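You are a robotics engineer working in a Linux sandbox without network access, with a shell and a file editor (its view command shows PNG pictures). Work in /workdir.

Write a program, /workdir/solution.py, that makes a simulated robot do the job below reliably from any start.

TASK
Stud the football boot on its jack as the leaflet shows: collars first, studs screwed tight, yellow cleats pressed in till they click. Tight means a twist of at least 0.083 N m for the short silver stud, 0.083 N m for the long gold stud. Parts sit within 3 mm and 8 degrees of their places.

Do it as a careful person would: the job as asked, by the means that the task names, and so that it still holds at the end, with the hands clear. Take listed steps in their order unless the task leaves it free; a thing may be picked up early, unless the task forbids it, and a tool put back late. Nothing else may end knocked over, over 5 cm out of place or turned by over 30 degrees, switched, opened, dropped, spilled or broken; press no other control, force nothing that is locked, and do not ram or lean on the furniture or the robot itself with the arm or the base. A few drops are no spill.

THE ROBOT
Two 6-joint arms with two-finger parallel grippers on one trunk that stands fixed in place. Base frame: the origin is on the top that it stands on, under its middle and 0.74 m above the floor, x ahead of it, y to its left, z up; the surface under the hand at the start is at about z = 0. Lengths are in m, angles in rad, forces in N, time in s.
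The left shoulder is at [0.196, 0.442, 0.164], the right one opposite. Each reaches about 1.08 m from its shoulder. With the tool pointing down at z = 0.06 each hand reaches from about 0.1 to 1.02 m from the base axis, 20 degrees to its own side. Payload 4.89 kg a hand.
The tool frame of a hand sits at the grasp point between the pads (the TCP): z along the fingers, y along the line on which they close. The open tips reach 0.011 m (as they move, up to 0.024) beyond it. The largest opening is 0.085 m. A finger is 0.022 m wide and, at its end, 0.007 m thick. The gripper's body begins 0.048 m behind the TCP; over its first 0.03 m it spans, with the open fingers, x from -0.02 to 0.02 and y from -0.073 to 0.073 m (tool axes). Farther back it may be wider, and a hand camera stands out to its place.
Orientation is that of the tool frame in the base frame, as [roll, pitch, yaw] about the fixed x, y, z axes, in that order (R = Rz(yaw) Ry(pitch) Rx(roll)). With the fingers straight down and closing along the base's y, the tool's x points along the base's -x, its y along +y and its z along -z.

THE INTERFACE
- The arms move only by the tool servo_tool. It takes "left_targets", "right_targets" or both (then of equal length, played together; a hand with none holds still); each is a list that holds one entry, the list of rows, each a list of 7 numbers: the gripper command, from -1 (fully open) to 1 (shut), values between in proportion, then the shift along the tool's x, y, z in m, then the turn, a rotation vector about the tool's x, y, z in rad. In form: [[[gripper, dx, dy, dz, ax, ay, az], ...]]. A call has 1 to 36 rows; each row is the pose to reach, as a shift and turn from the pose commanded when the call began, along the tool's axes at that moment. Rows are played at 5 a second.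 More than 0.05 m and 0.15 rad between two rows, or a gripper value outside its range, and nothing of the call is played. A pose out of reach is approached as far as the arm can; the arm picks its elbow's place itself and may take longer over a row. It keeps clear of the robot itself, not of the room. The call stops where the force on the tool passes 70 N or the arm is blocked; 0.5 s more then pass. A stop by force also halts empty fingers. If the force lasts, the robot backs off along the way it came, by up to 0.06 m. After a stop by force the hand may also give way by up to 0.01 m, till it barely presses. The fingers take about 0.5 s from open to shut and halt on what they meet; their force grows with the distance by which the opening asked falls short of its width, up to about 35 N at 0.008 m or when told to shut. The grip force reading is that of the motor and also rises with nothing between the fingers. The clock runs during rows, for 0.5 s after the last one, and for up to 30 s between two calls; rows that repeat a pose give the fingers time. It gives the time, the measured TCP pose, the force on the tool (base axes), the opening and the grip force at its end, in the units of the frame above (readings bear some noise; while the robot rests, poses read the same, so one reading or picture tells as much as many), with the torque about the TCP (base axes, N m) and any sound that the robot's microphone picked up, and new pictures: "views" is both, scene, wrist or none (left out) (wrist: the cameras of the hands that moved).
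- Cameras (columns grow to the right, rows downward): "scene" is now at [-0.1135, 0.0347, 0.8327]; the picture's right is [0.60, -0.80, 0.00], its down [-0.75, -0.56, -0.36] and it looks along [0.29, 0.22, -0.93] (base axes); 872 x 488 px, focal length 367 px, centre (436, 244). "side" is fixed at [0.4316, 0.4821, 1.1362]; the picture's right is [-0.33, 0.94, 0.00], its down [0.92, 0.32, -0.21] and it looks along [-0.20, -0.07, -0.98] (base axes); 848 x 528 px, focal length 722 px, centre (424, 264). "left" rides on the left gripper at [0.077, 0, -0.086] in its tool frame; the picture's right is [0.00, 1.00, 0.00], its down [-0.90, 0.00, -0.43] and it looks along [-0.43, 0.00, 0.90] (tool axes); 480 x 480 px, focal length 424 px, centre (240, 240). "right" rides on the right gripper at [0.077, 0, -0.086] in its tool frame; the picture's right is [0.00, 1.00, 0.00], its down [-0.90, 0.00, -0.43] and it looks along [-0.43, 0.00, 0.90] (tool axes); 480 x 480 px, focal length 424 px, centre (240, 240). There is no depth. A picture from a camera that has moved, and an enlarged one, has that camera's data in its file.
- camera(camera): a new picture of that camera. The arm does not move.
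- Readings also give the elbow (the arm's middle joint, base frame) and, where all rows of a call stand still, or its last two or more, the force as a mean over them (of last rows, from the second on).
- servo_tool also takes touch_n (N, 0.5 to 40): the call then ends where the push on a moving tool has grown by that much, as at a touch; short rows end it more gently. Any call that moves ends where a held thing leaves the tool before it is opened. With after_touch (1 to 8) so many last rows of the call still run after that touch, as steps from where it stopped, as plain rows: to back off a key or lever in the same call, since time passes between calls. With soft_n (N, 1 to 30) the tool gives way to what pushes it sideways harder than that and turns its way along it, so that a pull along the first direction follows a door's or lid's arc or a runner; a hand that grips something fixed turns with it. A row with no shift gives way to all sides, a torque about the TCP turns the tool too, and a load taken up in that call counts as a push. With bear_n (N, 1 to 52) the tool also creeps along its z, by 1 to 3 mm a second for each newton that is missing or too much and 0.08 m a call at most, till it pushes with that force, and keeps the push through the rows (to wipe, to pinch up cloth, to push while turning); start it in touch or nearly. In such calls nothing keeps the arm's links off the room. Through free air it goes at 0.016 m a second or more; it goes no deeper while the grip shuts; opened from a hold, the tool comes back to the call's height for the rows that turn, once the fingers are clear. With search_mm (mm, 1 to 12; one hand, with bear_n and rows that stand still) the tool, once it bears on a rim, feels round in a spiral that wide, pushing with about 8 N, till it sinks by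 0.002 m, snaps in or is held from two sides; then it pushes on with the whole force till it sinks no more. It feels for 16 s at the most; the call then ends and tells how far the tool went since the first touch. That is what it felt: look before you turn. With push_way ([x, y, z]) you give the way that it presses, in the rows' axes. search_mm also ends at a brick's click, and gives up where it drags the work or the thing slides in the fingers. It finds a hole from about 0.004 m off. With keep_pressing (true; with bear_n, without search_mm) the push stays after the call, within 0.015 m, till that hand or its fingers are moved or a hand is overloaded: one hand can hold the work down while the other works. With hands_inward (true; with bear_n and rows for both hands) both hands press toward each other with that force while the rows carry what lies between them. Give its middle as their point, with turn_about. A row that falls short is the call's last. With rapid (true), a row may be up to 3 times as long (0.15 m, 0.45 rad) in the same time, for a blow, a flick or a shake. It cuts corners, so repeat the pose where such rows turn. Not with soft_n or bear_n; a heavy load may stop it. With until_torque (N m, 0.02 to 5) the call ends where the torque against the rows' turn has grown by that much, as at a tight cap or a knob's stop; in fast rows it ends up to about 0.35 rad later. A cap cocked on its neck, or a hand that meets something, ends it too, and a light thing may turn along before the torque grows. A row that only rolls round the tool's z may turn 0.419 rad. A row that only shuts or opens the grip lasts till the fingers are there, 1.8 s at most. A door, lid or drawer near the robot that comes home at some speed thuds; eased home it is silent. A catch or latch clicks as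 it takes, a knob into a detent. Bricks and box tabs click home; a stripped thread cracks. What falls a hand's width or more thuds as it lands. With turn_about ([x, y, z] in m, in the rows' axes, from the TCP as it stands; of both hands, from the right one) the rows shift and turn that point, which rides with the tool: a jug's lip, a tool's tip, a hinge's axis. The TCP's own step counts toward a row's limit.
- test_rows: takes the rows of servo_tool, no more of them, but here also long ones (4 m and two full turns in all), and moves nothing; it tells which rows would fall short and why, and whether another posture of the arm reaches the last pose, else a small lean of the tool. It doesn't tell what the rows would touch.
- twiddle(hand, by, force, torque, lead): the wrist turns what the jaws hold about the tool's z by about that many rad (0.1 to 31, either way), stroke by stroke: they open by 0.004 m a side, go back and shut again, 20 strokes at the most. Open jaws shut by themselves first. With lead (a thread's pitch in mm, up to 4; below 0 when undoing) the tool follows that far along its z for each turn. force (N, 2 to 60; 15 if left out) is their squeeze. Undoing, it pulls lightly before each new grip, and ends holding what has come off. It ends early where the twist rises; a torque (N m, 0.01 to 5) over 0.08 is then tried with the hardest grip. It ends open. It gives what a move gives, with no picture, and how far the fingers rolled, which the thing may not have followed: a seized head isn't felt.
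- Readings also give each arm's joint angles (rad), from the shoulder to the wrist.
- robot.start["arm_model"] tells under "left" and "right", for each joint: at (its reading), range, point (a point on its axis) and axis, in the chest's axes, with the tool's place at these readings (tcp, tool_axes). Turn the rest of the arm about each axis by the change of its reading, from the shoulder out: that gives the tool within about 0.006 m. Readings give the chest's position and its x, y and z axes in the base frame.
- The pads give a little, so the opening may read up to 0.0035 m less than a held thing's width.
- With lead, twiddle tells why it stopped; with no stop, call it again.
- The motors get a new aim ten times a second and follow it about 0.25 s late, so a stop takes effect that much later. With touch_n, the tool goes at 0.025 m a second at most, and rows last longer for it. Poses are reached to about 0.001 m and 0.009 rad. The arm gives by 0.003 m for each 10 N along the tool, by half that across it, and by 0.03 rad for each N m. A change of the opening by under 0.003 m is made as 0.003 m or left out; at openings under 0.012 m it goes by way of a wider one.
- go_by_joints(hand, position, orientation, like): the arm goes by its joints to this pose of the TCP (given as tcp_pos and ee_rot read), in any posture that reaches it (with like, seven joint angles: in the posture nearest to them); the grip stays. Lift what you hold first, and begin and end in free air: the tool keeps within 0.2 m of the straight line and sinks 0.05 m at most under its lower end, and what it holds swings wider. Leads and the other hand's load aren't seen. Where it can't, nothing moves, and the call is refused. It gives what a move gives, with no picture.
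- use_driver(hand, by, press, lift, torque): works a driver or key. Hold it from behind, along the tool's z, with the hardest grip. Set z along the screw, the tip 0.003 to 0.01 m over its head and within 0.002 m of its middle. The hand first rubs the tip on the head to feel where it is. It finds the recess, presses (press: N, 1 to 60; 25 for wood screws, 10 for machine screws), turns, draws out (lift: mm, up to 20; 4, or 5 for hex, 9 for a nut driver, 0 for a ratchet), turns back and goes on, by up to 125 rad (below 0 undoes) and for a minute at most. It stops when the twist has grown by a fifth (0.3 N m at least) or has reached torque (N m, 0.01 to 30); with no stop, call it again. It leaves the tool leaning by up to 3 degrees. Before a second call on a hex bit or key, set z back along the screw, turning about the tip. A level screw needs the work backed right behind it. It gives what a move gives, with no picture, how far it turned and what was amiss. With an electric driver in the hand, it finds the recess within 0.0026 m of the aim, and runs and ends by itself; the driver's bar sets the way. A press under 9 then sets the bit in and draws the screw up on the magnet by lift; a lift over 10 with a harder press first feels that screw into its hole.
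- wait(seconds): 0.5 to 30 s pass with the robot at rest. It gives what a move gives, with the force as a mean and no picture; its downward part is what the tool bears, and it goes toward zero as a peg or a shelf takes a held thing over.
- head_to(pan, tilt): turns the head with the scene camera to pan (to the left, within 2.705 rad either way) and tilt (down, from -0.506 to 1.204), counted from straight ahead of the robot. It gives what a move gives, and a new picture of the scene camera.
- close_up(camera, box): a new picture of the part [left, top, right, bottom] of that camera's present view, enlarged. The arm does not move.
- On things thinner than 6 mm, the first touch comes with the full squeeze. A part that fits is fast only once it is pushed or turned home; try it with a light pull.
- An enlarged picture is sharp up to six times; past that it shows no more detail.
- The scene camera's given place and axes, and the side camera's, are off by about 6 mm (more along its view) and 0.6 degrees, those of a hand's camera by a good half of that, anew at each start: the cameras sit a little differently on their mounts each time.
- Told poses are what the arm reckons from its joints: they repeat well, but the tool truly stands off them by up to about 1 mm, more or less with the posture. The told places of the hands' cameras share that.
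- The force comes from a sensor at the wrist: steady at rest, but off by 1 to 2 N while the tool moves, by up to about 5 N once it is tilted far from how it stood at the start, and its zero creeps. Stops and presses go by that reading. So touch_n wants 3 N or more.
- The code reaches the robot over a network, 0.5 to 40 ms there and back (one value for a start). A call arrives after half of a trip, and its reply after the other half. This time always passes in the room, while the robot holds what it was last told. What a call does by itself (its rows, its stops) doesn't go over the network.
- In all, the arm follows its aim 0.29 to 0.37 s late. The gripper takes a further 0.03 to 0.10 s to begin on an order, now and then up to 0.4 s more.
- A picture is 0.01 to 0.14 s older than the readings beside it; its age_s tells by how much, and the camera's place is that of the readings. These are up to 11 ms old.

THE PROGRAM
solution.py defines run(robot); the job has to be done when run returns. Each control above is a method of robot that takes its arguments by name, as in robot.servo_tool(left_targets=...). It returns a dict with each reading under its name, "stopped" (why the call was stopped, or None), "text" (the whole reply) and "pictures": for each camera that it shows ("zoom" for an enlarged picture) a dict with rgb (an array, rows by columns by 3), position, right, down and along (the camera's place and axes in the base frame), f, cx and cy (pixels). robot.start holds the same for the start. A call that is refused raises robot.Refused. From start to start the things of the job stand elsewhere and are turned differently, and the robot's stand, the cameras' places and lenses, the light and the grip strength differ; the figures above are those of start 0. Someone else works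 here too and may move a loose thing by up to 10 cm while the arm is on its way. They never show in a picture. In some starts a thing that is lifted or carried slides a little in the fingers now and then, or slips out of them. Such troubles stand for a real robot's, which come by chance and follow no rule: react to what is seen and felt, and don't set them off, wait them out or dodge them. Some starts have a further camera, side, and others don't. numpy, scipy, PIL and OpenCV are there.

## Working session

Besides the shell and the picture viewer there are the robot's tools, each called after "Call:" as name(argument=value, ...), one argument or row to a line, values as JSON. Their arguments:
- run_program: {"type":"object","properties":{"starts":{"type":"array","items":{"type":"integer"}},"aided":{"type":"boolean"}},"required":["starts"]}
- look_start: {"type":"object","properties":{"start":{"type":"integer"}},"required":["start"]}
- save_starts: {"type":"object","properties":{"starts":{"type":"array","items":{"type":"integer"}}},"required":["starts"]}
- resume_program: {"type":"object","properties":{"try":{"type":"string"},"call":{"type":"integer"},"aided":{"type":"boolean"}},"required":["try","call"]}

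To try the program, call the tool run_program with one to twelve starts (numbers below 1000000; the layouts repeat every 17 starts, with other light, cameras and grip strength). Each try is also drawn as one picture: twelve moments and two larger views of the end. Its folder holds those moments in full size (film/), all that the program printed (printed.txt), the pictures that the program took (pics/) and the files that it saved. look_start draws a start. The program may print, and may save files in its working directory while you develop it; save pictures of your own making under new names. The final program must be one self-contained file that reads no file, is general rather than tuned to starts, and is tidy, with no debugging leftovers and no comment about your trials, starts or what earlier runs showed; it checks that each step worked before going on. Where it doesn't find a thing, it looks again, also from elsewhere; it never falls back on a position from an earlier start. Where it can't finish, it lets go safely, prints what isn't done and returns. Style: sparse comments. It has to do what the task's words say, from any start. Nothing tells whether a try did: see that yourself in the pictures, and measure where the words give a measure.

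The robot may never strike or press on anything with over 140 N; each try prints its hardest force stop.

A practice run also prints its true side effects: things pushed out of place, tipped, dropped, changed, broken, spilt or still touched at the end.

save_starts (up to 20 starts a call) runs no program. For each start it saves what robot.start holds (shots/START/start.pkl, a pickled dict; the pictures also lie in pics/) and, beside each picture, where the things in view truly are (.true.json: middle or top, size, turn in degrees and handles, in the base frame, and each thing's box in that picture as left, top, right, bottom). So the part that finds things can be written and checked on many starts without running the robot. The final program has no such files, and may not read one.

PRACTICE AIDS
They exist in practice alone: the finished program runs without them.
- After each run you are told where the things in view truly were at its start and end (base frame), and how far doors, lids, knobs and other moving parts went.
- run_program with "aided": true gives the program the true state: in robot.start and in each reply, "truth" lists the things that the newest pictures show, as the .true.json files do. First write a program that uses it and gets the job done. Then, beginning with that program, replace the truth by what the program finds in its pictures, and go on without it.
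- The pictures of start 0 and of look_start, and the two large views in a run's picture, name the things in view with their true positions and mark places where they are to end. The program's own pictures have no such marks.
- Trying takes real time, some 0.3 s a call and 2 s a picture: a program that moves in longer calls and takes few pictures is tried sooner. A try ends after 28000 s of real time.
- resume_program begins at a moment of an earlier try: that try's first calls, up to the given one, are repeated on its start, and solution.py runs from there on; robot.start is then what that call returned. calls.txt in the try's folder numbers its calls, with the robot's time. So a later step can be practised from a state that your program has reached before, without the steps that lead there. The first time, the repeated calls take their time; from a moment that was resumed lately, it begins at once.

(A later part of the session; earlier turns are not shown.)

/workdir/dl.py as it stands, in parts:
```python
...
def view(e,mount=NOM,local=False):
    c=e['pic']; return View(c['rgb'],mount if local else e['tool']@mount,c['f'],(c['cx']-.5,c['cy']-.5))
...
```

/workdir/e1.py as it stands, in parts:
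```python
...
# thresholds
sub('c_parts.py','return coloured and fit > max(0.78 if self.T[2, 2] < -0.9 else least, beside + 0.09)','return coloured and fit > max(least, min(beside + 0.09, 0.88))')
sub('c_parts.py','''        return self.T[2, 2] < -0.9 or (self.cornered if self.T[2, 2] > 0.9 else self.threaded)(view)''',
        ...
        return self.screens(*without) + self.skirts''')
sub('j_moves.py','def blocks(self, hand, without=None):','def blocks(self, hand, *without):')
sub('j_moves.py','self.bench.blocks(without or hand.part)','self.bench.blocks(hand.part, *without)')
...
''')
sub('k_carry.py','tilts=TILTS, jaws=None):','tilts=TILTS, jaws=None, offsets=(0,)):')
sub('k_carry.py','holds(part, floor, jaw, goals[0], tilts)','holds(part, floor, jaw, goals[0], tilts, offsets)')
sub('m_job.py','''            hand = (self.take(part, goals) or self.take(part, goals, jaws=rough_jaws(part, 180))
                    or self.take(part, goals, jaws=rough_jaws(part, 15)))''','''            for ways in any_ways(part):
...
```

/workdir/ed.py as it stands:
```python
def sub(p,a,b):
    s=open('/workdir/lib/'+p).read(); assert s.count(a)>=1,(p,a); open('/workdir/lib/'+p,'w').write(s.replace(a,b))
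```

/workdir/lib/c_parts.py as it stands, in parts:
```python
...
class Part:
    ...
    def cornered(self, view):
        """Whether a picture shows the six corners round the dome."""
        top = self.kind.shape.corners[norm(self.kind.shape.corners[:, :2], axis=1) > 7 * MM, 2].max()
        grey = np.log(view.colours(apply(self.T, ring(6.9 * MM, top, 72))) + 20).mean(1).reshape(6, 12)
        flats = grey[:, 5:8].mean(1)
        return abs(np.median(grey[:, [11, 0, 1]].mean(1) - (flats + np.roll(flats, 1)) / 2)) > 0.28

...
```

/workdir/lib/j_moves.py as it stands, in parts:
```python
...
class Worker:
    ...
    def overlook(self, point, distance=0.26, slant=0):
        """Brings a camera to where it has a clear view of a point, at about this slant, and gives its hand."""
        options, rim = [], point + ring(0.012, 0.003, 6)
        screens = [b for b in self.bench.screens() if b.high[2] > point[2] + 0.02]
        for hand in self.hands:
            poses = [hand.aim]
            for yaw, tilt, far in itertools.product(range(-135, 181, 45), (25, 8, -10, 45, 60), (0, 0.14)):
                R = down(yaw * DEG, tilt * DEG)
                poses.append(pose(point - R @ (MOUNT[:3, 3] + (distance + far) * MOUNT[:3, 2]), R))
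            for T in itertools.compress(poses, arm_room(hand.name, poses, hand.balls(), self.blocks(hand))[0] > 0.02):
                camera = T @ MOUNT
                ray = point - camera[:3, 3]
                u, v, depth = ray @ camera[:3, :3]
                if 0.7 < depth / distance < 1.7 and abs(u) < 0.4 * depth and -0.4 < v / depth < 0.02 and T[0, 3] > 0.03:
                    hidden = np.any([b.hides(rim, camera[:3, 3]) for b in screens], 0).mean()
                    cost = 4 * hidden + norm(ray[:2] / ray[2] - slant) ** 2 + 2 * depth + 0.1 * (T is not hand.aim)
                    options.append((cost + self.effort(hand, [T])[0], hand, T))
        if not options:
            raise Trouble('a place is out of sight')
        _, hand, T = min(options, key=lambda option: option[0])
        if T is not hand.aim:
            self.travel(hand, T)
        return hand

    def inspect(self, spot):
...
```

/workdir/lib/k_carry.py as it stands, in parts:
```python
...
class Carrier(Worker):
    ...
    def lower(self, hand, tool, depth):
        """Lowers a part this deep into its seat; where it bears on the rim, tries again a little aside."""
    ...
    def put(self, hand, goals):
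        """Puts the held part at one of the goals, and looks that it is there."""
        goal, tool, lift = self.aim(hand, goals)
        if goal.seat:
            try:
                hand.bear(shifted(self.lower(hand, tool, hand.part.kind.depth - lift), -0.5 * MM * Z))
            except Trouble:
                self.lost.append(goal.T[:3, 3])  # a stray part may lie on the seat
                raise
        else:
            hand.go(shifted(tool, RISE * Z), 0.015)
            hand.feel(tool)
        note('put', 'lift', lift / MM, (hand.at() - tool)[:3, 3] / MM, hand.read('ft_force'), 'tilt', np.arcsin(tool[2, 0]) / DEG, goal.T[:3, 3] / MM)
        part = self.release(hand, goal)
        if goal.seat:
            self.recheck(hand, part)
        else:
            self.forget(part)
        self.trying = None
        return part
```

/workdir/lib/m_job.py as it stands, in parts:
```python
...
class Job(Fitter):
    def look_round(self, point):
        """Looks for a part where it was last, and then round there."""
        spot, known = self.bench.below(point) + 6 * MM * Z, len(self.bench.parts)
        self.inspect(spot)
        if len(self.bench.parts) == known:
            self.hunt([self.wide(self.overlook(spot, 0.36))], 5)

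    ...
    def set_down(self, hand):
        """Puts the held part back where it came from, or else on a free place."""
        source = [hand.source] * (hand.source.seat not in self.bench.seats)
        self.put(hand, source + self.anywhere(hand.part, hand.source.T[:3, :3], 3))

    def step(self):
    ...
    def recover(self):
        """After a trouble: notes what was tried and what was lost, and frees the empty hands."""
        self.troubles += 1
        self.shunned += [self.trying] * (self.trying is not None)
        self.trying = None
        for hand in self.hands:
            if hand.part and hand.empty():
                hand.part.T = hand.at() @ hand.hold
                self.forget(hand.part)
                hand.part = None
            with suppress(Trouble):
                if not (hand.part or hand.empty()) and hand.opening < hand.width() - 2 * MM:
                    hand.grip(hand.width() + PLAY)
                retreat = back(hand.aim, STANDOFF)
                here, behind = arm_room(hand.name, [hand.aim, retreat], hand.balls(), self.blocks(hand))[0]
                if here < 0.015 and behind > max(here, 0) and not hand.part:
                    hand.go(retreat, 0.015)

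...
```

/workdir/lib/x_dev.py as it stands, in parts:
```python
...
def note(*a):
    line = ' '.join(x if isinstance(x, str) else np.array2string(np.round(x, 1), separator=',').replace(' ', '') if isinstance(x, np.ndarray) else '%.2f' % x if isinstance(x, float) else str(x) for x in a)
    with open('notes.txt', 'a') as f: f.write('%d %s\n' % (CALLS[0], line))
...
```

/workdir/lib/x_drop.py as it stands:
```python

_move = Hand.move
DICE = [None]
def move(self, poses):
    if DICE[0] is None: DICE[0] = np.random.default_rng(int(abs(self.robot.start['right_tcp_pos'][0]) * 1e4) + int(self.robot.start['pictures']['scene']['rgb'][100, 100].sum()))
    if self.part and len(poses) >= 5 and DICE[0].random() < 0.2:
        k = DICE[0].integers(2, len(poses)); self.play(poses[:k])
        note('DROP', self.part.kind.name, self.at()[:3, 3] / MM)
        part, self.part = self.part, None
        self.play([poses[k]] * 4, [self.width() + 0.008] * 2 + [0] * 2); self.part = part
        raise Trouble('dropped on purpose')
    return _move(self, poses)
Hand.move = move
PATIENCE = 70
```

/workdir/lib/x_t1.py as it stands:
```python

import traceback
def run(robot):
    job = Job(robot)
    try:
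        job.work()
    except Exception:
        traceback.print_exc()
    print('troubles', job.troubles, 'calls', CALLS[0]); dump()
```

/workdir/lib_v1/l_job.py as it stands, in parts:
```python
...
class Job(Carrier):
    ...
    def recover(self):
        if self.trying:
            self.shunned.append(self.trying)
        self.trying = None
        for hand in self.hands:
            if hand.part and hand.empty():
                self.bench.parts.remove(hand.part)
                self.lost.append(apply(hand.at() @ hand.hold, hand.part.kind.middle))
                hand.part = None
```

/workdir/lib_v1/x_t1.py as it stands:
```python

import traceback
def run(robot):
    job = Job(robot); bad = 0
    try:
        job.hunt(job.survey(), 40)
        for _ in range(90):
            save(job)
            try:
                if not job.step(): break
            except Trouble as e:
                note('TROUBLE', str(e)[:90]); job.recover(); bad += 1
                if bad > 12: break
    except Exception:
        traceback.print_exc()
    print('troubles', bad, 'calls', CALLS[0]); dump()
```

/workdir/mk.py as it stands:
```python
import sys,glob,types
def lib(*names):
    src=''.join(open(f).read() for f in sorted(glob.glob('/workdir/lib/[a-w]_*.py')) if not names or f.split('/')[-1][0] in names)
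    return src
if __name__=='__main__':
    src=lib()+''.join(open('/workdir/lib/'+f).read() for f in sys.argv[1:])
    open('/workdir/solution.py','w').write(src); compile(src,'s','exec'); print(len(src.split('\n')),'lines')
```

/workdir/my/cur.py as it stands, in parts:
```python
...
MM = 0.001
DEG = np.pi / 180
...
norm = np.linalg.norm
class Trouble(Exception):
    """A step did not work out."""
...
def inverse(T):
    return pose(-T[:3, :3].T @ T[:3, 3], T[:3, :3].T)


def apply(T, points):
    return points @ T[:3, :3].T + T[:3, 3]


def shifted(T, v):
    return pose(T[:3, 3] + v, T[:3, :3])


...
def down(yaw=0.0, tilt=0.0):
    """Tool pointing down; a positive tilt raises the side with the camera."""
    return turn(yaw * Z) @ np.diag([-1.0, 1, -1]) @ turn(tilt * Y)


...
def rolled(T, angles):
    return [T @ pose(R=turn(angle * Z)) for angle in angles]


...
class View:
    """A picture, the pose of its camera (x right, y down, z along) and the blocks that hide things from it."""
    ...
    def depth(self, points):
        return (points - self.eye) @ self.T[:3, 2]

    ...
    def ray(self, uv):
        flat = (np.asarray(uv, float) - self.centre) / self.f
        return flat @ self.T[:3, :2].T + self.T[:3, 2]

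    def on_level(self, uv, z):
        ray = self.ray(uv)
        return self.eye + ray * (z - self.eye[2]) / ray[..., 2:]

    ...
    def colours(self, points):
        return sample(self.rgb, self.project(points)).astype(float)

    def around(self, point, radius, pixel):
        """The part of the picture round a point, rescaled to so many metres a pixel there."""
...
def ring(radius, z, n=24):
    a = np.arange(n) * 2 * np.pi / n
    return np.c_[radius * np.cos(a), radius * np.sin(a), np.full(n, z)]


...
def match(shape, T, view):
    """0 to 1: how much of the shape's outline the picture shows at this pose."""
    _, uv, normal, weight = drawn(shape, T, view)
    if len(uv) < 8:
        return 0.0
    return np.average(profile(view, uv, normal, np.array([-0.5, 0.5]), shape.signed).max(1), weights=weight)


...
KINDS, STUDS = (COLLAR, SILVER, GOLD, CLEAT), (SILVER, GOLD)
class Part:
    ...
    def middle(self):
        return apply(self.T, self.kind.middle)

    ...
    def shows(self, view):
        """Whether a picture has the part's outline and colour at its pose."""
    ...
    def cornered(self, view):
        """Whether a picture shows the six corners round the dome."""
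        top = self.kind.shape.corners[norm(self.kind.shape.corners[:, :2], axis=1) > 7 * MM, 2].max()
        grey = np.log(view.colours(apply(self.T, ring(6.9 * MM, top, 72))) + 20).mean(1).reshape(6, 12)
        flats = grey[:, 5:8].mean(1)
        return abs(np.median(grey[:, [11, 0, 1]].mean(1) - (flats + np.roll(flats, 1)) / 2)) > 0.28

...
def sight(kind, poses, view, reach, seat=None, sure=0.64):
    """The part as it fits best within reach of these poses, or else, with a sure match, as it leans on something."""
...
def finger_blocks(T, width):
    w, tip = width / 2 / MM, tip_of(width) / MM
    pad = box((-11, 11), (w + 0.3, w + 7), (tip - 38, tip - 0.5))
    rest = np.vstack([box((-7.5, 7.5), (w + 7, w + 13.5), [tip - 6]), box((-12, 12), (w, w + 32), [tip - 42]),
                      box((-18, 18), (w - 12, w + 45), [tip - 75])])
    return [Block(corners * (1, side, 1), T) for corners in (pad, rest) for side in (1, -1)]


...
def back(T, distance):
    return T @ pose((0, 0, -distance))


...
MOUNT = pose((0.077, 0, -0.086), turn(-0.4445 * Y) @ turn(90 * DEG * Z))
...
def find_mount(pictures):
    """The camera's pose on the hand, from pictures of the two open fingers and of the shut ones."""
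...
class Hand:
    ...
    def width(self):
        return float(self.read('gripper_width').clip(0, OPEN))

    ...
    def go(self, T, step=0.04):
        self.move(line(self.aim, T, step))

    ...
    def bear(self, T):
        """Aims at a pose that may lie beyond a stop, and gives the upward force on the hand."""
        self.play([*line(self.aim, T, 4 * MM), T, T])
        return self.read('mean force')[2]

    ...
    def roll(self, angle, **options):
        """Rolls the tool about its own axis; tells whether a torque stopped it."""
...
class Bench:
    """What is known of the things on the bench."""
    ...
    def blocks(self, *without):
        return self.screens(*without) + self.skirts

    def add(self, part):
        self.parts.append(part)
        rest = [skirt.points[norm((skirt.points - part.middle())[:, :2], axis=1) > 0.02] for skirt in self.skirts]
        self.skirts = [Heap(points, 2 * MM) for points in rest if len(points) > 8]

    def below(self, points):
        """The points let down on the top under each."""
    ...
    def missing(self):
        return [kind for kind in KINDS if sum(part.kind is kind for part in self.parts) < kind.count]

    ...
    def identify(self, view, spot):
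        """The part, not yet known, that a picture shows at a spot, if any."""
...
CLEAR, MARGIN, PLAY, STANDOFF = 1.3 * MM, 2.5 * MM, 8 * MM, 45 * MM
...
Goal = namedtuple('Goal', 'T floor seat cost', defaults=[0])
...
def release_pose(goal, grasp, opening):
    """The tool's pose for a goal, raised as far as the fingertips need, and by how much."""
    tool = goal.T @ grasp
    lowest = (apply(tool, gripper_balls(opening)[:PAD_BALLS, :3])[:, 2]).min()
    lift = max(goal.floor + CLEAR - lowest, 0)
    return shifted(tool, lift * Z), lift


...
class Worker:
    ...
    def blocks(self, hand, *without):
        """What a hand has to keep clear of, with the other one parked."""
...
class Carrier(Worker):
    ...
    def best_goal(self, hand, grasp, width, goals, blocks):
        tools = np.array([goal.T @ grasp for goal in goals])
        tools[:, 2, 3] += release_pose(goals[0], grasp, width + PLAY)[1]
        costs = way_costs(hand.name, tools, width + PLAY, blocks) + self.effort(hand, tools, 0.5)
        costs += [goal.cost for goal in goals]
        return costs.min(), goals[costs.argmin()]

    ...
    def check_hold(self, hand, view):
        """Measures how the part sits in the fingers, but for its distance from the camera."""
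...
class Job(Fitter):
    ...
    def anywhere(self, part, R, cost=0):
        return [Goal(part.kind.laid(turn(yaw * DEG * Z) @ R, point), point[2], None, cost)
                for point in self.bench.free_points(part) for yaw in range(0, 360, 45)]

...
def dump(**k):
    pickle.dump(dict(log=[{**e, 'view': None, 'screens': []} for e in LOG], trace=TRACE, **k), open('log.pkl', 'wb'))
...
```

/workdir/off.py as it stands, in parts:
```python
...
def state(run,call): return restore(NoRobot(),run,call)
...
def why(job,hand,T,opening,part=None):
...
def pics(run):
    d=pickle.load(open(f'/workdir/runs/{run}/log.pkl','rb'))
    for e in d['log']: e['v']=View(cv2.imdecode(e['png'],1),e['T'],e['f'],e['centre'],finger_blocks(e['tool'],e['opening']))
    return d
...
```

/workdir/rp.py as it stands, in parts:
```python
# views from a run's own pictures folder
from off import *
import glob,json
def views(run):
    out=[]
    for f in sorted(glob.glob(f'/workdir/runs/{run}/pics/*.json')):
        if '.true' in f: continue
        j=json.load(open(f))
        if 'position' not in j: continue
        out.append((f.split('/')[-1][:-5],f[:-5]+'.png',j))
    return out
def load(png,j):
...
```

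```bash
cd /workdir && ls -la runs/*/log.pkl 2>/dev/null | awk '{print $5/1e6,$9}' | tail -40 | tr '\n' ';'; cat > dg2.py <<'E'
from rp import *
import glob
f=sorted(glob.glob('runs/042_start116/state_*.pkl'),key=lambda s:int(s.split('_')[-1][:-4]))[1]
job=state('042_start116',int(f.split('_')[-1][:-4])); b=job.bench
d=np.array([0.315,0.54,0])-b.tray[:3,3]*[1,1,0]
B=Bench(*[shifted(T,d) for T in (b.holder,b.tray,b.boot)]); job.bench=B
run='050_start141'
V={n:(png,j) for n,png,j in views(run)}
hand=job.hands[1]
v0=[load(*V[n]) for n in ('009_zoom','010_zoom','006_zoom')]
q,mount=find_mount(v0); print(q)
def true(n):
    v=load(*V[n]); tool=v.T@inverse(MOUNT); return View(v.rgb,tool@mount,v.f,v.centre),tool
v,tool=true('495_zoom'); spot=B.below(v.on_level(np.array([240,240.]),0.006))+6*MM*Z
part=B.identify(v,spot); print(part.T)
v,tool=true('498_zoom'); part=sight(part.kind,[part.T],v,.005); tool=back(tool,-STANDOFF); print(tool)
B.parts=[part]
hand.part=part; hand.source=Goal(part.T,0,None); hand.hold=inverse(tool)@part.T; print(hand.hold)
hand.width=lambda:0.0135
for k in range(2):
    goals=[hand.source]+job.anywhere(part,hand.source.T[:3,:3],3)
    print(len(goals),job.best_goal(hand,inverse(hand.hold),hand.width(),goals,job.blocks(hand))[0],job.best_goal(hand,inverse(hand.hold),hand.width(),goals[:1],job.blocks(hand))[0])
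    print(why(job,hand,release_pose(goals[0],inverse(hand.hold),0.0215)[0],0.0215), release_pose(goals[0],inverse(hand.hold),0.0215)[1])
    v,t2=true('504_zoom'); hand.at=lambda:t2; v.screens=finger_blocks(t2,.0135); job.check_hold(hand,v); print(hand.hold)
E
python3 dg2.py
```

```text
15.9391 runs/018_start14/log.pkl;15.6997 runs/018_start9/log.pkl;17.3732 runs/019_start0/log.pkl;3.4e-05 runs/019_start14/log.pkl;16.5887 runs/019_start4/log.pkl;35.3039 runs/020_start0/log.pkl;37.2201 runs/020_start4/log.pkl;25.4402 runs/021_start10/log.pkl;4.86596 runs/022_start4/log.pkl;37.2389 runs/023_start19/log.pkl;37.7778 runs/023_start22/log.pkl;38.0141 runs/024_start28/log.pkl;36.8368 runs/024_start33/log.pkl;5.56203 runs/027_start36/log.pkl;1.51095 runs/028_start36/log.pkl;5.20283 runs/029_start36/log.pkl;4.78144 runs/030_start36/log.pkl;40.6964 runs/031_start40/log.pkl;39.6374 runs/031_start47/log.pkl;0.985566 runs/032_start41/log.pkl;2.3024 runs/033_start41/log.pkl;8.23611 runs/035_start53/log.pkl;35.0625 runs/037_start77/log.pkl;4.95085 runs/038_start75/log.pkl;36.978 runs/041_start111/log.pkl;38.6957 runs/041_start112/log.pkl;38.5295 runs/041_start114/log.pkl;36.5092 runs/042_start117/log.pkl;38.5229 runs/042_start118/log.pkl;35.5983 runs/042_start119/log.pkl;36.2319 runs/042_start120/log.pkl;36.3371 runs/042_start121/log.pkl;27.9384 runs/044_start125/log.pkl;29.6336 runs/044_start127/log.pkl;30.6571 runs/045_start125/log.pkl;37.2366 runs/045_start128/log.pkl;15.9991 runs/045_start129/log.pkl;29.4462 runs/045_start130/log.pkl;24.2003 runs/048_start132/log.pkl;19.4665 runs/049_start132/log.pkl;0.813990101170658
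[[-0.5064 -0.      0.8623  0.1433]
 [ 0.8623 -0.      0.5064 -0.1404]
 [ 0.      1.      0.      0.0065]
 [ 0.      0.      0.      1.    ]]
[[-0.4319 -0.507  -0.7459  0.162 ]
 [-0.2523  0.862  -0.4398 -0.1306]
 [ 0.8659 -0.0018 -0.5002  0.0233]
 [ 0.      0.      0.      1.    ]]
[[-0.0002  0.8659 -0.5002 -0.0037]
 [ 1.     -0.0018 -0.0035  0.0011]
 [-0.0039 -0.5002 -0.8659  0.0271]
 [ 0.      0.      0.      1.    ]]
465 1.383767185516179 1.346378682094188
table:b1:2 0
[[ 0.0076  0.8777 -0.4791 -0.0042]
 [ 0.9996 -0.019  -0.019   0.0002]
 [-0.0258 -0.4788 -0.8776  0.0268]
 [ 0.      0.      0.      1.    ]]
465 1.5981008230529294 1.560712319630938
table:b1:1 0
[[ 0.0054  0.8781 -0.4784 -0.0042]
 [ 0.9997 -0.0161 -0.0183  0.0002]
 [-0.0238 -0.4781 -0.878   0.0268]
 [ 0.      0.      0.      1.    ]]
```

```bash
cd /workdir && nproc && cat > dg3.py <<'E'
from rp import *
import glob,os
from multiprocessing import Pool
def work(run):
    try: d=pics(run)
    except Exception as e: return []
    fs=sorted(glob.glob(f'runs/{run}/state_*.pkl'),key=lambda s:int(s.split('_')[-1][:-4]))
    try: b=state(run,int(fs[1].split('_')[-1][:-4])).bench
    except Exception as e: return []
    if b is None: return []
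    B=Bench(b.holder,b.tray,b.boot); out=[]
    for e in d['log']:
        v=e['v']
        if e['box'] is None or v.eye[2]<0.235 or v.eye[2]>0.45: continue
        spot=B.below(v.on_level(np.array([240,240.]),0.012))+6*MM*Z
        spot=B.below(v.on_level(np.array([240,240.]),spot[2]))+6*MM*Z
        if abs(0.035*v.f/v.depth(spot)-240)>15: continue
        for kind in STUDS:
            laid=[kind.laid(R,B.below(spot)) for R in kind.rests if R[2,2]>.9]
            p=sight(kind,laid,v,.011,None,.77)
            if p.shows(v):
                top = kind.shape.corners[norm(kind.shape.corners[:, :2], axis=1) > 7 * MM, 2].max()
                g=np.log(v.colours(apply(p.T, ring(6.9 * MM, top, 72))) + 20).reshape(6,12,3)
                fl=g[:,5:8].mean(1); c=np.median(g[:,[11,0,1]].mean(1)-(fl+np.roll(fl,1,0))/2,0)
                nr=v.around(p.middle(),.02,.3*MM); fit,ask=(match(kind.shape,T,nr) for T in rolled(p.T,[0,30*DEG]))
                q=B.identify(v,spot)
                out.append((run,e['call'],kind.name[:5],fit,ask,c,p.cornered(v),q and q.kind.name[:5],v.around(p.middle(),.02,.2*MM).rgb))
    return out
runs=[f.split('/')[1] for f in sorted(glob.glob('runs/*/log.pkl')) if os.path.getsize(f)>15e6 and int(f.split('/')[1][:3])>=23]
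with Pool(4) as P: res=sum(P.map(work,runs),[])
pickle.dump(res,open('my/up.pkl','wb'))
print(len(res))
E
time timeout 570 python3 dg3.py
```

```text
2
178
real	6m36.076s
user	12m56.184s
sys	0m7.912s
```

```bash
cd /workdir && cat > dg4.py <<'E'
import pickle,cv2,numpy as np
res=pickle.load(open('my/up.pkl','rb'))
res=[r for r in res if not r[7]]
res.sort(key=lambda r:-abs(r[5]).max())
print(len(res))
g=[]
for r in res[:60]:
    i=cv2.resize(np.ascontiguousarray(r[8][...,::-1]).astype(np.uint8),(128,128))
    cv2.putText(i,'%s %.2f %.2f'%(r[2][0],r[3],r[4]),(2,11),0,.4,(0,255,255),1)
    cv2.putText(i,'%.2f %.2f'%(abs(r[5].mean()),abs(r[5]).max()),(2,124),0,.4,(0,255,255),1); g.append(i)
while len(g)%10: g.append(g[0]*0)
cv2.imwrite('my/up.png',np.vstack([np.hstack(g[k:k+10]) for k in range(0,len(g),10)]))
E
python3 dg4.py; cat >> dg.py <<'E'
    p=part; v=view
    top = kind.shape.corners[norm(kind.shape.corners[:, :2], axis=1) > 7 * MM, 2].max()
    g=np.log(v.colours(apply(p.T, ring(6.9 * MM, top, 72))) + 20).reshape(6,12,3)
    fl=g[:,5:8].mean(1); c=np.median(g[:,[11,0,1]].mean(1)-(fl+np.roll(fl,1,0))/2,0)
    nr=v.around(p.middle(),.02,.3*MM); fit,ask=(match(kind.shape,T,nr) for T in rolled(p.T,[0,30*DEG]))
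    print('   corner',c,fit,ask)
E
python3 dg.py | grep corner
```

```text
49
   corner [ 0.5016  0.1937 -0.5389] 0.8535050819453678 0.7823105549825985
   corner [ 0.5032  0.1896 -0.5185] 0.8579594311666562 0.7866889676663882
   corner [ 0.5016  0.1937 -0.5389] 0.8535050819453678 0.7823105549825985
   corner [ 0.5032  0.1896 -0.5185] 0.8579594311666562 0.7866889676663882
   corner [ 0.1547  0.1106 -0.0983] 0.6148865946290567 0.5895626802563301
   corner [0.1847 0.2254 0.341 ] 0.6685866308738238 0.6144563315728664
   corner [0.2412 0.2467 0.5597] 0.673500946564671 0.6227241718607114
   corner [0.214  0.2421 0.6057] 0.6754126844254825 0.632217668205726
```

View /workdir/my/up.png

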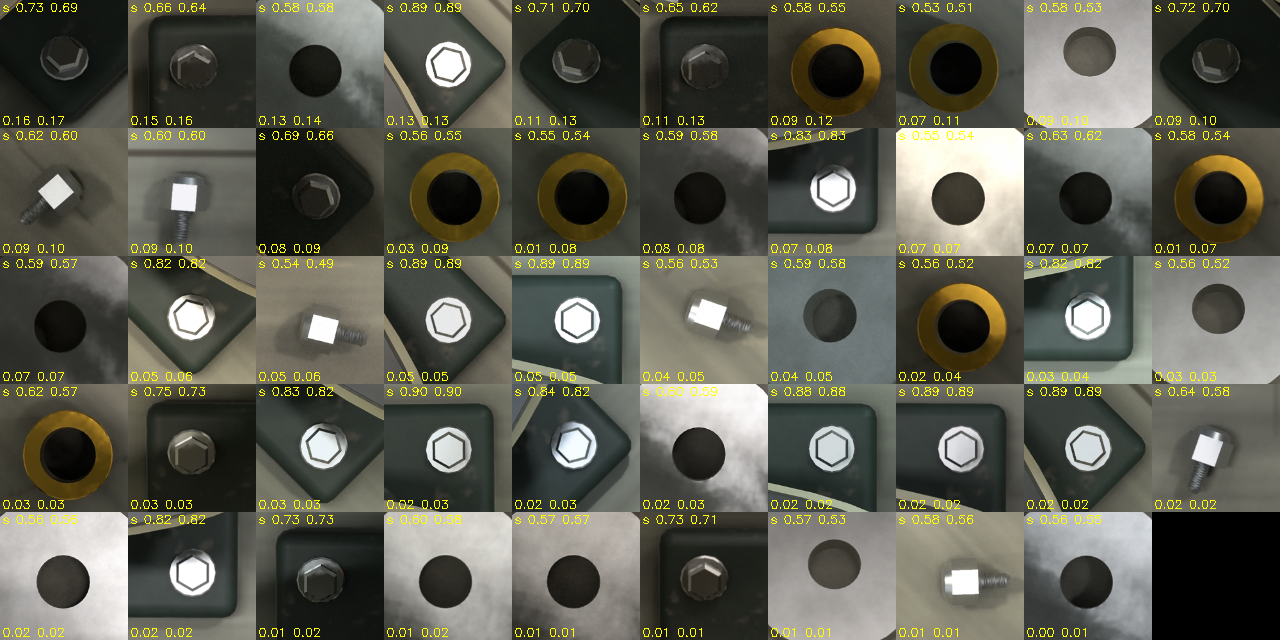

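```bash
cd /workdir && cat > /tmp/e.py <<'E'
from ed import sub
sub('c_parts.py','''top, 72))) + 20).mean(1).reshape(6, 12)
        flats = grey[:, 5:8].mean(1)
        return abs(np.median(grey[:, [11, 0, 1]].mean(1) - (flats + np.roll(flats, 1)) / 2)) > 0.28''',
'''top, 72))) + 20).reshape(6, 12, 3)
        corners, flats = rim[:, [11, 0, 1]].mean(1), rim[:, 5:8].mean(1)
        return abs(np.median(corners - (flats + np.roll(flats, 1, 0)) / 2, 0)).max() > 0.26''')
sub('c_parts.py','''        grey = np.log(view.colours(apply(self.T, ring(6.9''','''        rim = np.log(view.colours(apply(self.T, ring(6.9''')
sub('j_moves.py','''                    cost = 4 * hidden + norm(ray[:2] / ray[2] - slant) ** 2 + 2 * depth + 0.1 * (T is not hand.aim)
''','''                    askew = (1 + 4 * norm(slant)) * norm(ray[:2] / ray[2] - slant) ** 2
                    cost = 4 * hidden + askew + 2 * depth + 0.1 * (T is not hand.aim)
''')
sub('m_job.py','''        spot, known = self.bench.below(point) + 6 * MM * Z, len(self.bench.parts)
        self.inspect(spot)
        if len(self.bench.parts) == known:
''','''        spot = self.bench.below(point) + 6 * MM * Z
        if self.bench.missing():
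            self.inspect(spot)
        if self.bench.missing():
''')
sub('m_job.py','''        source = [hand.source] * (hand.source.seat not in self.bench.seats)
        self.put(hand, source + self.anywhere(hand.part, hand.source.T[:3, :3], 3))
''','''        goals = [hand.source] * (hand.source.seat not in self.bench.seats)
        goals += self.anywhere(hand.part, hand.source.T[:3, :3], 3)
        if not goals or self.best_goal(hand, inverse(hand.hold), hand.width(), goals, self.blocks(hand))[0] == np.inf:
            goals = self.anywhere(hand.part, down() @ hand.hold[:3, :3])
        self.put(hand, goals)
''')
sub('m_job.py','''        self.shunned += [self.trying] * (self.trying is not None)
''','''        if self.trying:
            self.shunned.append(self.trying)
            self.lost.insert(0, self.trying[1][:3, 3])  # a part that is missing may lie in the way there
''')
sub('k_carry.py','''            try:
                hand.bear(shifted(self.lower(hand, tool, hand.part.kind.depth - lift), -0.5 * MM * Z))
            except Trouble:
                self.lost.append(goal.T[:3, 3])  # a stray part may lie on the seat
                raise
''','''            hand.bear(shifted(self.lower(hand, tool, hand.part.kind.depth - lift), -0.5 * MM * Z))
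''')
E
python3 - < /tmp/e.py; python3 fin.py
```

```text
2015 lines
unused local edges eye
unused global _
unused global _
unused global _
unused global _
undefined set()
```

```bash
cd /workdir && cat > lib/x_sd.py <<'E'

_lower = Carrier.lower
SEEN = set()
def lower(self, hand, tool, depth):
    if hand.part.kind.name not in SEEN and DICE[0].random() < 0.3:
        SEEN.add(hand.part.kind.name); hand.go(shifted(tool, (depth + 2.5 * MM) * Z), 0.02); FORCE[0] = True
        raise Trouble('refused on purpose')
    return _lower(self, hand, tool, depth)
Carrier.lower = lower
FORCE = [False]
_best = Carrier.best_goal
def best_goal(self, *a):
    if FORCE[0]:
        FORCE[0] = False; note('FALLBACK'); return np.inf, None
    return _best(self, *a)
Carrier.best_goal = best_goal
def print(*a, _p=print):
    if 'on purpose' not in str(a[-1]): _p(*a)
E
sed -i 's/random() < 0.2:/random() < 0.15:/' lib/x_drop.py; python3 mk.py x_dev.py x_drop.py x_sd.py x_t1.py
```

```text
2134 lines
```

Call:
run_program(
  starts=[78,79,80,81,83],
)

```text
start 78: the program ran to its end; ended at 2820 s after 1641 calls; force stops 0; side effects: none; picture: runs/051_start78/film.png
truly, at the start (base frame, m): red stud collar middle [0.335, 0.49, 0.02], turned -90.0 degrees; red stud collar middle [0.349, 0.541, 0.016], turned -88.0 degrees; red stud collar middle [0.352, 0.585, 0.012], turned -91.0 degrees; red stud collar middle [0.397, 0.503, 0.016], turned -85.0 degrees; red stud collar middle [0.395, 0.538, 0.02], turned -88.0 degrees; red stud collar middle [0.393, 0.576, 0.016], turned -94.0 degrees; short silver stud middle [0.273, 0.409, 0.006], turned 66.0 degrees; short silver stud middle [0.632, 0.055, 0.006], turned -31.0 degrees; short silver stud middle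 [0.469, -0.064, 0.006], turned -113.0 degrees; short silver stud middle [0.282, 0.258, 0.006], turned -120.0 degrees; long gold stud middle [0.386, -0.072, 0.006], turned -139.0 degrees; long gold stud middle [0.597, 0.003, 0.006], turned -36.0 degrees; yellow cleat middle [0.578, 0.1, 0.004], turned 150.0 degrees; yellow cleat middle [0.455, 0.035, 0.019], turned -90.0 degrees; small brush wheel middle [0.395, -0.155, 0.017], turned -90.0 degrees; rubber drum middle [0.465, -0.28, 0.03], turned -90.0 degrees
truly, at the end (base frame, m): red stud collar middle [0.422, 0.384, 0.122], turned -149.0 degrees; red stud collar middle [0.379, 0.274, 0.122], turned -22.0 degrees; red stud collar middle [0.386, 0.224, 0.122], turned 19.0 degrees; red stud collar middle [0.431, 0.274, 0.122], turned -83.0 degrees; red stud collar middle [0.388, 0.384, 0.122], turned -41.0 degrees; red stud collar middle [0.428, 0.224, 0.122], turned -100.0 degrees; short silver stud middle [0.379, 0.274, 0.125], turned -87.0 degrees; short silver stud middle [0.386, 0.224, 0.125], turned -116.0 degrees; short silver stud middle [0.429, 0.224, 0.125], turned 144.0 degrees; short silver stud middle [0.431, 0.274, 0.125], turned -130.0 degrees; long gold stud middle [0.422, 0.384, 0.128], turned -174.0 degrees; long gold stud middle [0.388, 0.384, 0.128], turned -174.0 degrees; yellow cleat middle [0.409, 0.194, 0.121], turned 90.0 degrees; yellow cleat middle [0.406, 0.249, 0.121], turned -89.0 degrees
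The boot is studded.
troubles 8 calls 1641

start 79: the program ran to its end; ended at 3123 s after 1816 calls; force stops 0; side effects: none; picture: runs/051_start79/film.png
truly, at the start (base frame, m): red stud collar middle [0.339, 0.505, 0.015], turned -89.0 degrees; red stud collar middle [0.335, 0.54, 0.02], turned -90.0 degrees; red stud collar middle [0.335, 0.59, 0.02], turned -90.0 degrees; red stud collar middle [0.383, 0.504, 0.012], turned -81.0 degrees; red stud collar middle [0.395, 0.54, 0.02], turned -90.0 degrees; red stud collar middle [0.38, 0.579, 0.012], turned -95.0 degrees; short silver stud middle [0.288, -0.075, 0.006], turned -146.0 degrees; short silver stud middle [0.501, 0.265, 0.006], turned -65.0 degrees; short silver stud middle [0.161, 0.181, 0.006], turned -4.0 degrees; short silver stud middle [0.294, 0.343, 0.006], turned -19.0 degrees; long gold stud middle [0.583, 0.019, 0.006], turned 147.0 degrees; long gold stud middle [0.207, 0.065, 0.006], turned 88.0 degrees; yellow cleat middle [0.595, 0.089, 0.004], turned 57.0 degrees; yellow cleat middle [0.505, 0.081, 0.004], turned -49.0 degrees; small brush wheel middle [0.395, -0.155, 0.017], turned -90.0 degrees
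truly, at the end (base frame, m): red stud collar middle [0.422, 0.384, 0.122], turned -12.0 degrees; red stud collar middle [0.385, 0.224, 0.122], turned -47.0 degrees; red stud collar middle [0.388, 0.384, 0.122], turned -159.0 degrees; red stud collar middle [0.432, 0.274, 0.122], turned -108.0 degrees; red stud collar middle [0.429, 0.224, 0.122], turned 6.0 degrees; red stud collar middle [0.379, 0.274, 0.122], turned -34.0 degrees; short silver stud middle [0.429, 0.224, 0.125], turned 51.0 degrees; short silver stud middle [0.431, 0.274, 0.125], turned 109.0 degrees; short silver stud middle [0.379, 0.274, 0.125], turned -100.0 degrees; short silver stud middle [0.386, 0.224, 0.125], turned -99.0 degrees; long gold stud middle [0.388, 0.384, 0.128], turned -117.0 degrees; long gold stud middle [0.422, 0.384, 0.128], turned -131.0 degrees; yellow cleat middle [0.409, 0.194, 0.121], turned -90.0 degrees; yellow cleat middle [0.406, 0.249, 0.121], turned 90.0 degrees
Held up: stopped in row 5 (left hand): the held thing left the tool; the commanded pose is now the measured one
Held up: stopped in row 3 (left hand): the held thing left the tool; the commanded pose is now the measured one
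Held up: a red collar is out of reach
The boot is studded.
troubles 12 calls 1816

start 80: the program ran to its end; ended at 3173 s after 1821 calls; force stops 2, the hardest at 93 N; side effects: none; picture: runs/051_start80/film.png
truly, at the start (base frame, m): red stud collar middle [0.235, 0.34, 0.02], turned -90.0 degrees; red stud collar middle [0.234, 0.391, 0.02], turned -89.0 degrees; red stud collar middle [0.235, 0.44, 0.02], turned -90.0 degrees; red stud collar middle [0.295, 0.34, 0.02], turned -90.0 degrees; red stud collar middle [0.276, 0.391, 0.012], turned -87.0 degrees; red stud collar middle [0.295, 0.44, 0.02], turned -90.0 degrees; short silver stud middle [0.394, 0.182, 0.006], turned -113.0 degrees; short silver stud middle [0.043, -0.095, 0.006], turned -16.0 degrees; short silver stud middle [0.443, -0.17, 0.006], turned 12.0 degrees; short silver stud middle [0.09, -0.201, 0.006], turned 67.0 degrees; long gold stud middle [0.519, -0.093, 0.006], turned -85.0 degrees; long gold stud middle [0.377, 0.095, 0.006], turned -173.0 degrees; yellow cleat middle [0.451, -0.122, 0.004], turned 131.0 degrees; yellow cleat middle [0.374, 0.037, 0.004], turned 29.0 degrees; leaflet middle [0.531, 0.152, 0.133], turned -89.0 degrees
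truly, at the end (base frame, m): red stud collar middle [0.288, 0.234, 0.122], turned -53.0 degrees; red stud collar middle [0.331, 0.124, 0.122], turned 11.0 degrees; red stud collar middle [0.322, 0.234, 0.122], turned -75.0 degrees; red stud collar middle [0.328, 0.074, 0.122], turned 157.0 degrees; red stud collar middle [0.285, 0.074, 0.122], turned -168.0 degrees; red stud collar middle [0.279, 0.124, 0.122], turned -88.0 degrees; short silver stud middle [0.279, 0.124, 0.125], turned 108.0 degrees; short silver stud middle [0.286, 0.074, 0.125], turned -13.0 degrees; short silver stud middle [0.331, 0.124, 0.125], turned 29.0 degrees; short silver stud middle [0.329, 0.074, 0.125], turned 108.0 degrees; long gold stud middle [0.288, 0.234, 0.128], turned -99.0 degrees; yellow cleat middle [0.309, 0.044, 0.121], turned 90.0 degrees; yellow cleat middle [0.306, 0.099, 0.121], turned -91.0 degrees
Held up: a long gold stud is not where it should be
Held up: a yellow cleat is not where it should be
Held up: the fingers missed a long gold stud
Held up: stopped in row 3 (right hand): the force on the tool passed its limit at 93 N (the readings are from after the stop); the commanded pose is now the measured one
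Held up: stopped in row 4 (right hand): the force on the tool passed its limit at 89 N (the readings are from after the stop); the commanded pose is now the measured one
Held up: stopped in row 4 (left hand): the held thing left the tool; the commanded pose is now the measured one
Held up: a red collar is out of reach
The boot is studded.
troubles 15 calls 1821

start 81: the program ran to its end; ended at 2971 s after 1848 calls; force stops 0; side effects: none; picture: runs/051_start81/film.png
truly, at the start (base frame, m): red stud collar middle [0.337, 0.304, 0.016], turned -93.0 degrees; red stud collar middle [0.335, 0.34, 0.02], turned -90.0 degrees; red stud collar middle [0.35, 0.392, 0.016], turned -84.0 degrees; red stud collar middle [0.378, 0.291, 0.012], turned -93.0 degrees; red stud collar middle [0.382, 0.341, 0.016], turned -98.0 degrees; red stud collar middle [0.395, 0.39, 0.02], turned -90.0 degrees; short silver stud middle [0.274, -0.182, 0.006], turned 167.0 degrees; short silver stud middle [0.261, 0.077, 0.006], turned -151.0 degrees; short silver stud middle [0.282, 0.123, 0.006], turned 129.0 degrees; short silver stud middle [0.395, -0.27, 0.006], turned -53.0 degrees; long gold stud middle [0.349, 0.03, 0.006], turned 26.0 degrees; long gold stud middle [0.217, -0.231, 0.006], turned 72.0 degrees; yellow cleat middle [0.516, 0.009, 0.004], turned 36.0 degrees; yellow cleat middle [0.481, 0.065, 0.004], turned -88.0 degrees; leaflet middle [0.639, 0.1, 0.133], turned -90.0 degrees; small brush wheel middle [0.395, -0.355, 0.017], turned -90.0 degrees
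truly, at the end (base frame, m): red stud collar middle [0.431, 0.074, 0.122], turned -72.0 degrees; red stud collar middle [0.388, 0.184, 0.122], turned -178.0 degrees; red stud collar middle [0.379, 0.074, 0.122], turned -1.0 degrees; red stud collar middle [0.428, 0.024, 0.122], turned 168.0 degrees; red stud collar middle [0.385, 0.024, 0.122], turned -174.0 degrees; red stud collar middle [0.422, 0.184, 0.122], turned -133.0 degrees; short silver stud middle [0.431, 0.074, 0.125], turned -97.0 degrees; short silver stud middle [0.429, 0.024, 0.125], turned 141.0 degrees; short silver stud middle [0.386, 0.024, 0.125], turned -128.0 degrees; short silver stud middle [0.379, 0.074, 0.125], turned 169.0 degrees; long gold stud middle [0.422, 0.184, 0.128], turned -160.0 degrees; long gold stud middle [0.388, 0.184, 0.128], turned -162.0 degrees; yellow cleat middle [0.406, 0.049, 0.121], turned -90.0 degrees; yellow cleat middle [0.409, -0.006, 0.121], turned -90.0 degrees
Held up: a short silver stud is not where it should be
The boot is studded.
troubles 9 calls 1848

start 83: the program ran to its end; ended at 3476 s after 1932 calls; force stops 0; side effects: none; picture: runs/051_start83/film.png
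truly, at the start (base frame, m): red stud collar middle [0.352, 0.293, 0.012], turned -84.0 degrees; red stud collar middle [0.335, 0.34, 0.02], turned -90.0 degrees; red stud collar middle [0.348, 0.39, 0.016], turned -89.0 degrees; red stud collar middle [0.395, 0.29, 0.02], turned -90.0 degrees; red stud collar middle [0.379, 0.352, 0.012], turned -96.0 degrees; red stud collar middle [0.395, 0.39, 0.02], turned -90.0 degrees; short silver stud middle [0.263, -0.178, 0.006], turned 78.0 degrees; short silver stud middle [0.239, 0.079, 0.006], turned 27.0 degrees; short silver stud middle [0.567, -0.262, 0.006], turned 133.0 degrees; short silver stud middle [0.612, -0.046, 0.006], turned 16.0 degrees; long gold stud middle [0.269, -0.051, 0.006], turned -85.0 degrees; long gold stud middle [0.407, -0.251, 0.006], turned -91.0 degrees; yellow cleat middle [0.634, -0.088, 0.004], turned -47.0 degrees; yellow cleat middle [0.524, -0.058, 0.004], turned 148.0 degrees; leaflet middle [0.597, 0.225, 0.133], turned -88.0 degrees
truly, at the end (base frame, m): red stud collar middle [0.431, 0.074, 0.122], turned 161.0 degrees; red stud collar middle [0.388, 0.184, 0.122], turned 49.0 degrees; red stud collar middle [0.379, 0.074, 0.122], turned -14.0 degrees; red stud collar middle [0.421, 0.184, 0.122], turned -148.0 degrees; red stud collar middle [0.385, 0.024, 0.122], turned -151.0 degrees; red stud collar middle [0.428, 0.024, 0.122], turned -152.0 degrees; short silver stud middle [0.429, 0.024, 0.125], turned -161.0 degrees; short silver stud middle [0.379, 0.074, 0.125], turned 78.0 degrees; short silver stud middle [0.431, 0.074, 0.125], turned -36.0 degrees; short silver stud middle [0.386, 0.024, 0.125], turned -103.0 degrees; long gold stud middle [0.388,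 0.184, 0.128], turned -162.0 degrees; long gold stud middle [0.422, 0.184, 0.128], turned 138.0 degrees; yellow cleat middle [0.406, 0.049, 0.121], turned 91.0 degrees
Held up: a long gold stud is not where it should be
Held up: the fingers missed a short silver stud
Held up: the fingers missed a short silver stud
Held up: a short silver stud is out of reach
Held up: the fingers missed a short silver stud
Held up: the fingers missed a short silver stud
The boot is studded.
troubles 22 calls 1932
```

```bash
cd /workdir && grep -n -B14 -A6 "passed its limit" runs/051_start80/notes.txt | grep -v STATE | cut -c1-170; echo; grep -n -B5 "fingers missed" runs/051_start83/notes.txt | grep -v STATE| cut -c1-170; grep -h -A3 FALLBACK runs/051_start7*/notes.txt | cut -c1-140 | head -30
```

```text
228-464 found yellow  [229.8,-154.5,20.3] lean 90.00 False
230-464 --- yellow cleat [229.8,-154.5,20.3] direct 0
231-466 recheck yellow  [80.,23.,10.,72.,69.] [-0.2,-0.1,0.] 0.02
232-469 pick right cost 7.19 tilt 60.00 w 20.00 19.20 [-0.9,3.3,2.6]
233-472 hold 0.73 [-0.3,0.1,-0.2] [-0.4,-1.1,-0.3] 19.20
234-472 seat 0.93 [0.,-0.2,-0.2]
235-475 probe [0.,0.,0.] -0.19 [0.1,0.1,0.4]
236-476 put lift 3.77 [0.1,0.1,-0.1] [0.6,0.7,-0.7] tilt -28.88 [355.1,-64.8,15.8]
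237-479 recheck yellow  [90.,21.,10.,73.,64.] [0.1,0.6,-0.] 0.12
239-479 --- long gold stud [334.9,-184.3,6.5] relay 0
240-482 recheck long go [79.,35.,13.,57.,48.] [0.3,0.1,-0.] 0.05
241-485 pick right cost 3.27 tilt 0.00 w 15.00 7.20 [-2.6,-1.3,17.6]
242:486 TROUBLE stopped in row 3 (right hand): the force on the tool passed its limit at 93 N (the reading
244-489 found long go [333.1,-184.9,6.5] lean 90.00 False
246-489 --- long gold stud [333.1,-184.9,6.5] relay 0
247-492 recheck long go [80.,35.,13.,57.,48.] [-0.2,-0.2,0.] 0.02
248:495 TROUBLE stopped in row 4 (right hand): the force on the tool passed its limit at 89 N (the reading
251-496 --- long gold stud [332.9,-185.1,6.5] relay 0
252-499 recheck long go [81.,32.,14.,58.,43.] [-1.2,0.3,-0.] 1.26
253-502 pick right cost 4.03 tilt -20.00 w 15.00 14.70 [0.6,-1.4,0.9]
254-506 put lift 0.00 [0.2,0.4,-0.3] [-0.8,-1.3,3.8] tilt -20.11 [144.6,-157.2,6.5]

222-488 --- short silver stud [345.,-134.4,27.] relay 1
223-491 recheck short s [70.,21.,-7.,-1.,-6.] [-1.2,1.,-0.] 0.27
224-494 pick left cost 4.69 tilt -40.00 w 15.00 0.00 [-0.5,0.9,1.]
225:494 TROUBLE the fingers missed a short silver stud
--
230-500 --- short silver stud [357.6,-153.,22.5] direct 0
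231-504 recheck short s [68.,30.,-4.,-1.,-5.] [0.,0.2,0.] 0.13
232-507 pick left cost 5.57 tilt 50.00 w 15.00 0.00 [-0.1,0.7,1.6]
233:507 TROUBLE the fingers missed a short silver stud
--
430-1013 --- short silver stud [407.8,10.5,124.5] direct 0
431-1016 recheck short s [81.,15.,-1.,3.,-1.] [-5.6,4.1,-0.] 0.75
432-1019 pick left cost 7.56 tilt -60.00 w 15.00 0.00 [0.4,-0.1,8.2]
433:1019 TROUBLE the fingers missed a short silver stud
--
477-1246 searched 0
479-1246 --- short silver stud [441.8,53.4,129.] relay 1
480-1249 recheck short s [66.,20.,3.,10.,1.] [-0.2,-0.2,0.] 0.29
481-1253 pick right cost 5.05 tilt -40.00 w 15.00 0.00 [-0.9,0.2,1.]
482:1253 TROUBLE the fingers missed a short silver stud
216 FALLBACK
219 put lift 0.00 [-0.1,-0.5,0.5] [0.,-0.3,-0.8] tilt -0.00 [372.4,81.1,26.3]
221 STATE  t 428.60 MB 268
228 found short s [372.2,61.9,22.5] lean 90.00 False
--
421 FALLBACK
424 put lift 0.00 [-0.7,-0.1,-0.1] [-0.1,-1.3,-1.6] tilt -0.00 [244.4,124.,0.3]
426 STATE  t 887.30 MB 268
428 found red col [243.8,124.2,3.5] lean 0.10 False
--
1583 FALLBACK
1586 put lift 0.00 [0.8,-0.2,-0.2] [0.4,-0.3,-1.3] tilt -0.00 [372.4,80.9,21.9]
1588 STATE  t 2724.30 MB 268
1590 found yellow  [373.7,81.3,24.9] lean 0.00 False
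--
149 FALLBACK
152 put lift 0.00 [0.1,-0.3,0.2] [0.9,-0.1,1.5] tilt -0.00 [328.7,-6.6,26.]
154 STATE  t 269.70 MB 267
155 found long go [339.7,3.8,22.5] lean 90.00 False
--
255 FALLBACK
258 put lift 0.00 [0.,-0.1,0.7] [0.6,1.7,-0.1] tilt -0.00 [329.7,-5.4,26.2]
260 STATE  t 484.30 MB 267
265 found short s [341.5,-41.7,6.5] lean 90.00 False
--
392 FALLBACK
393 DROP red collar [473.7,326.4,173.7]
394 TROUBLE dropped on purpose
394 STATE  t 774.80 MB 267
--
```

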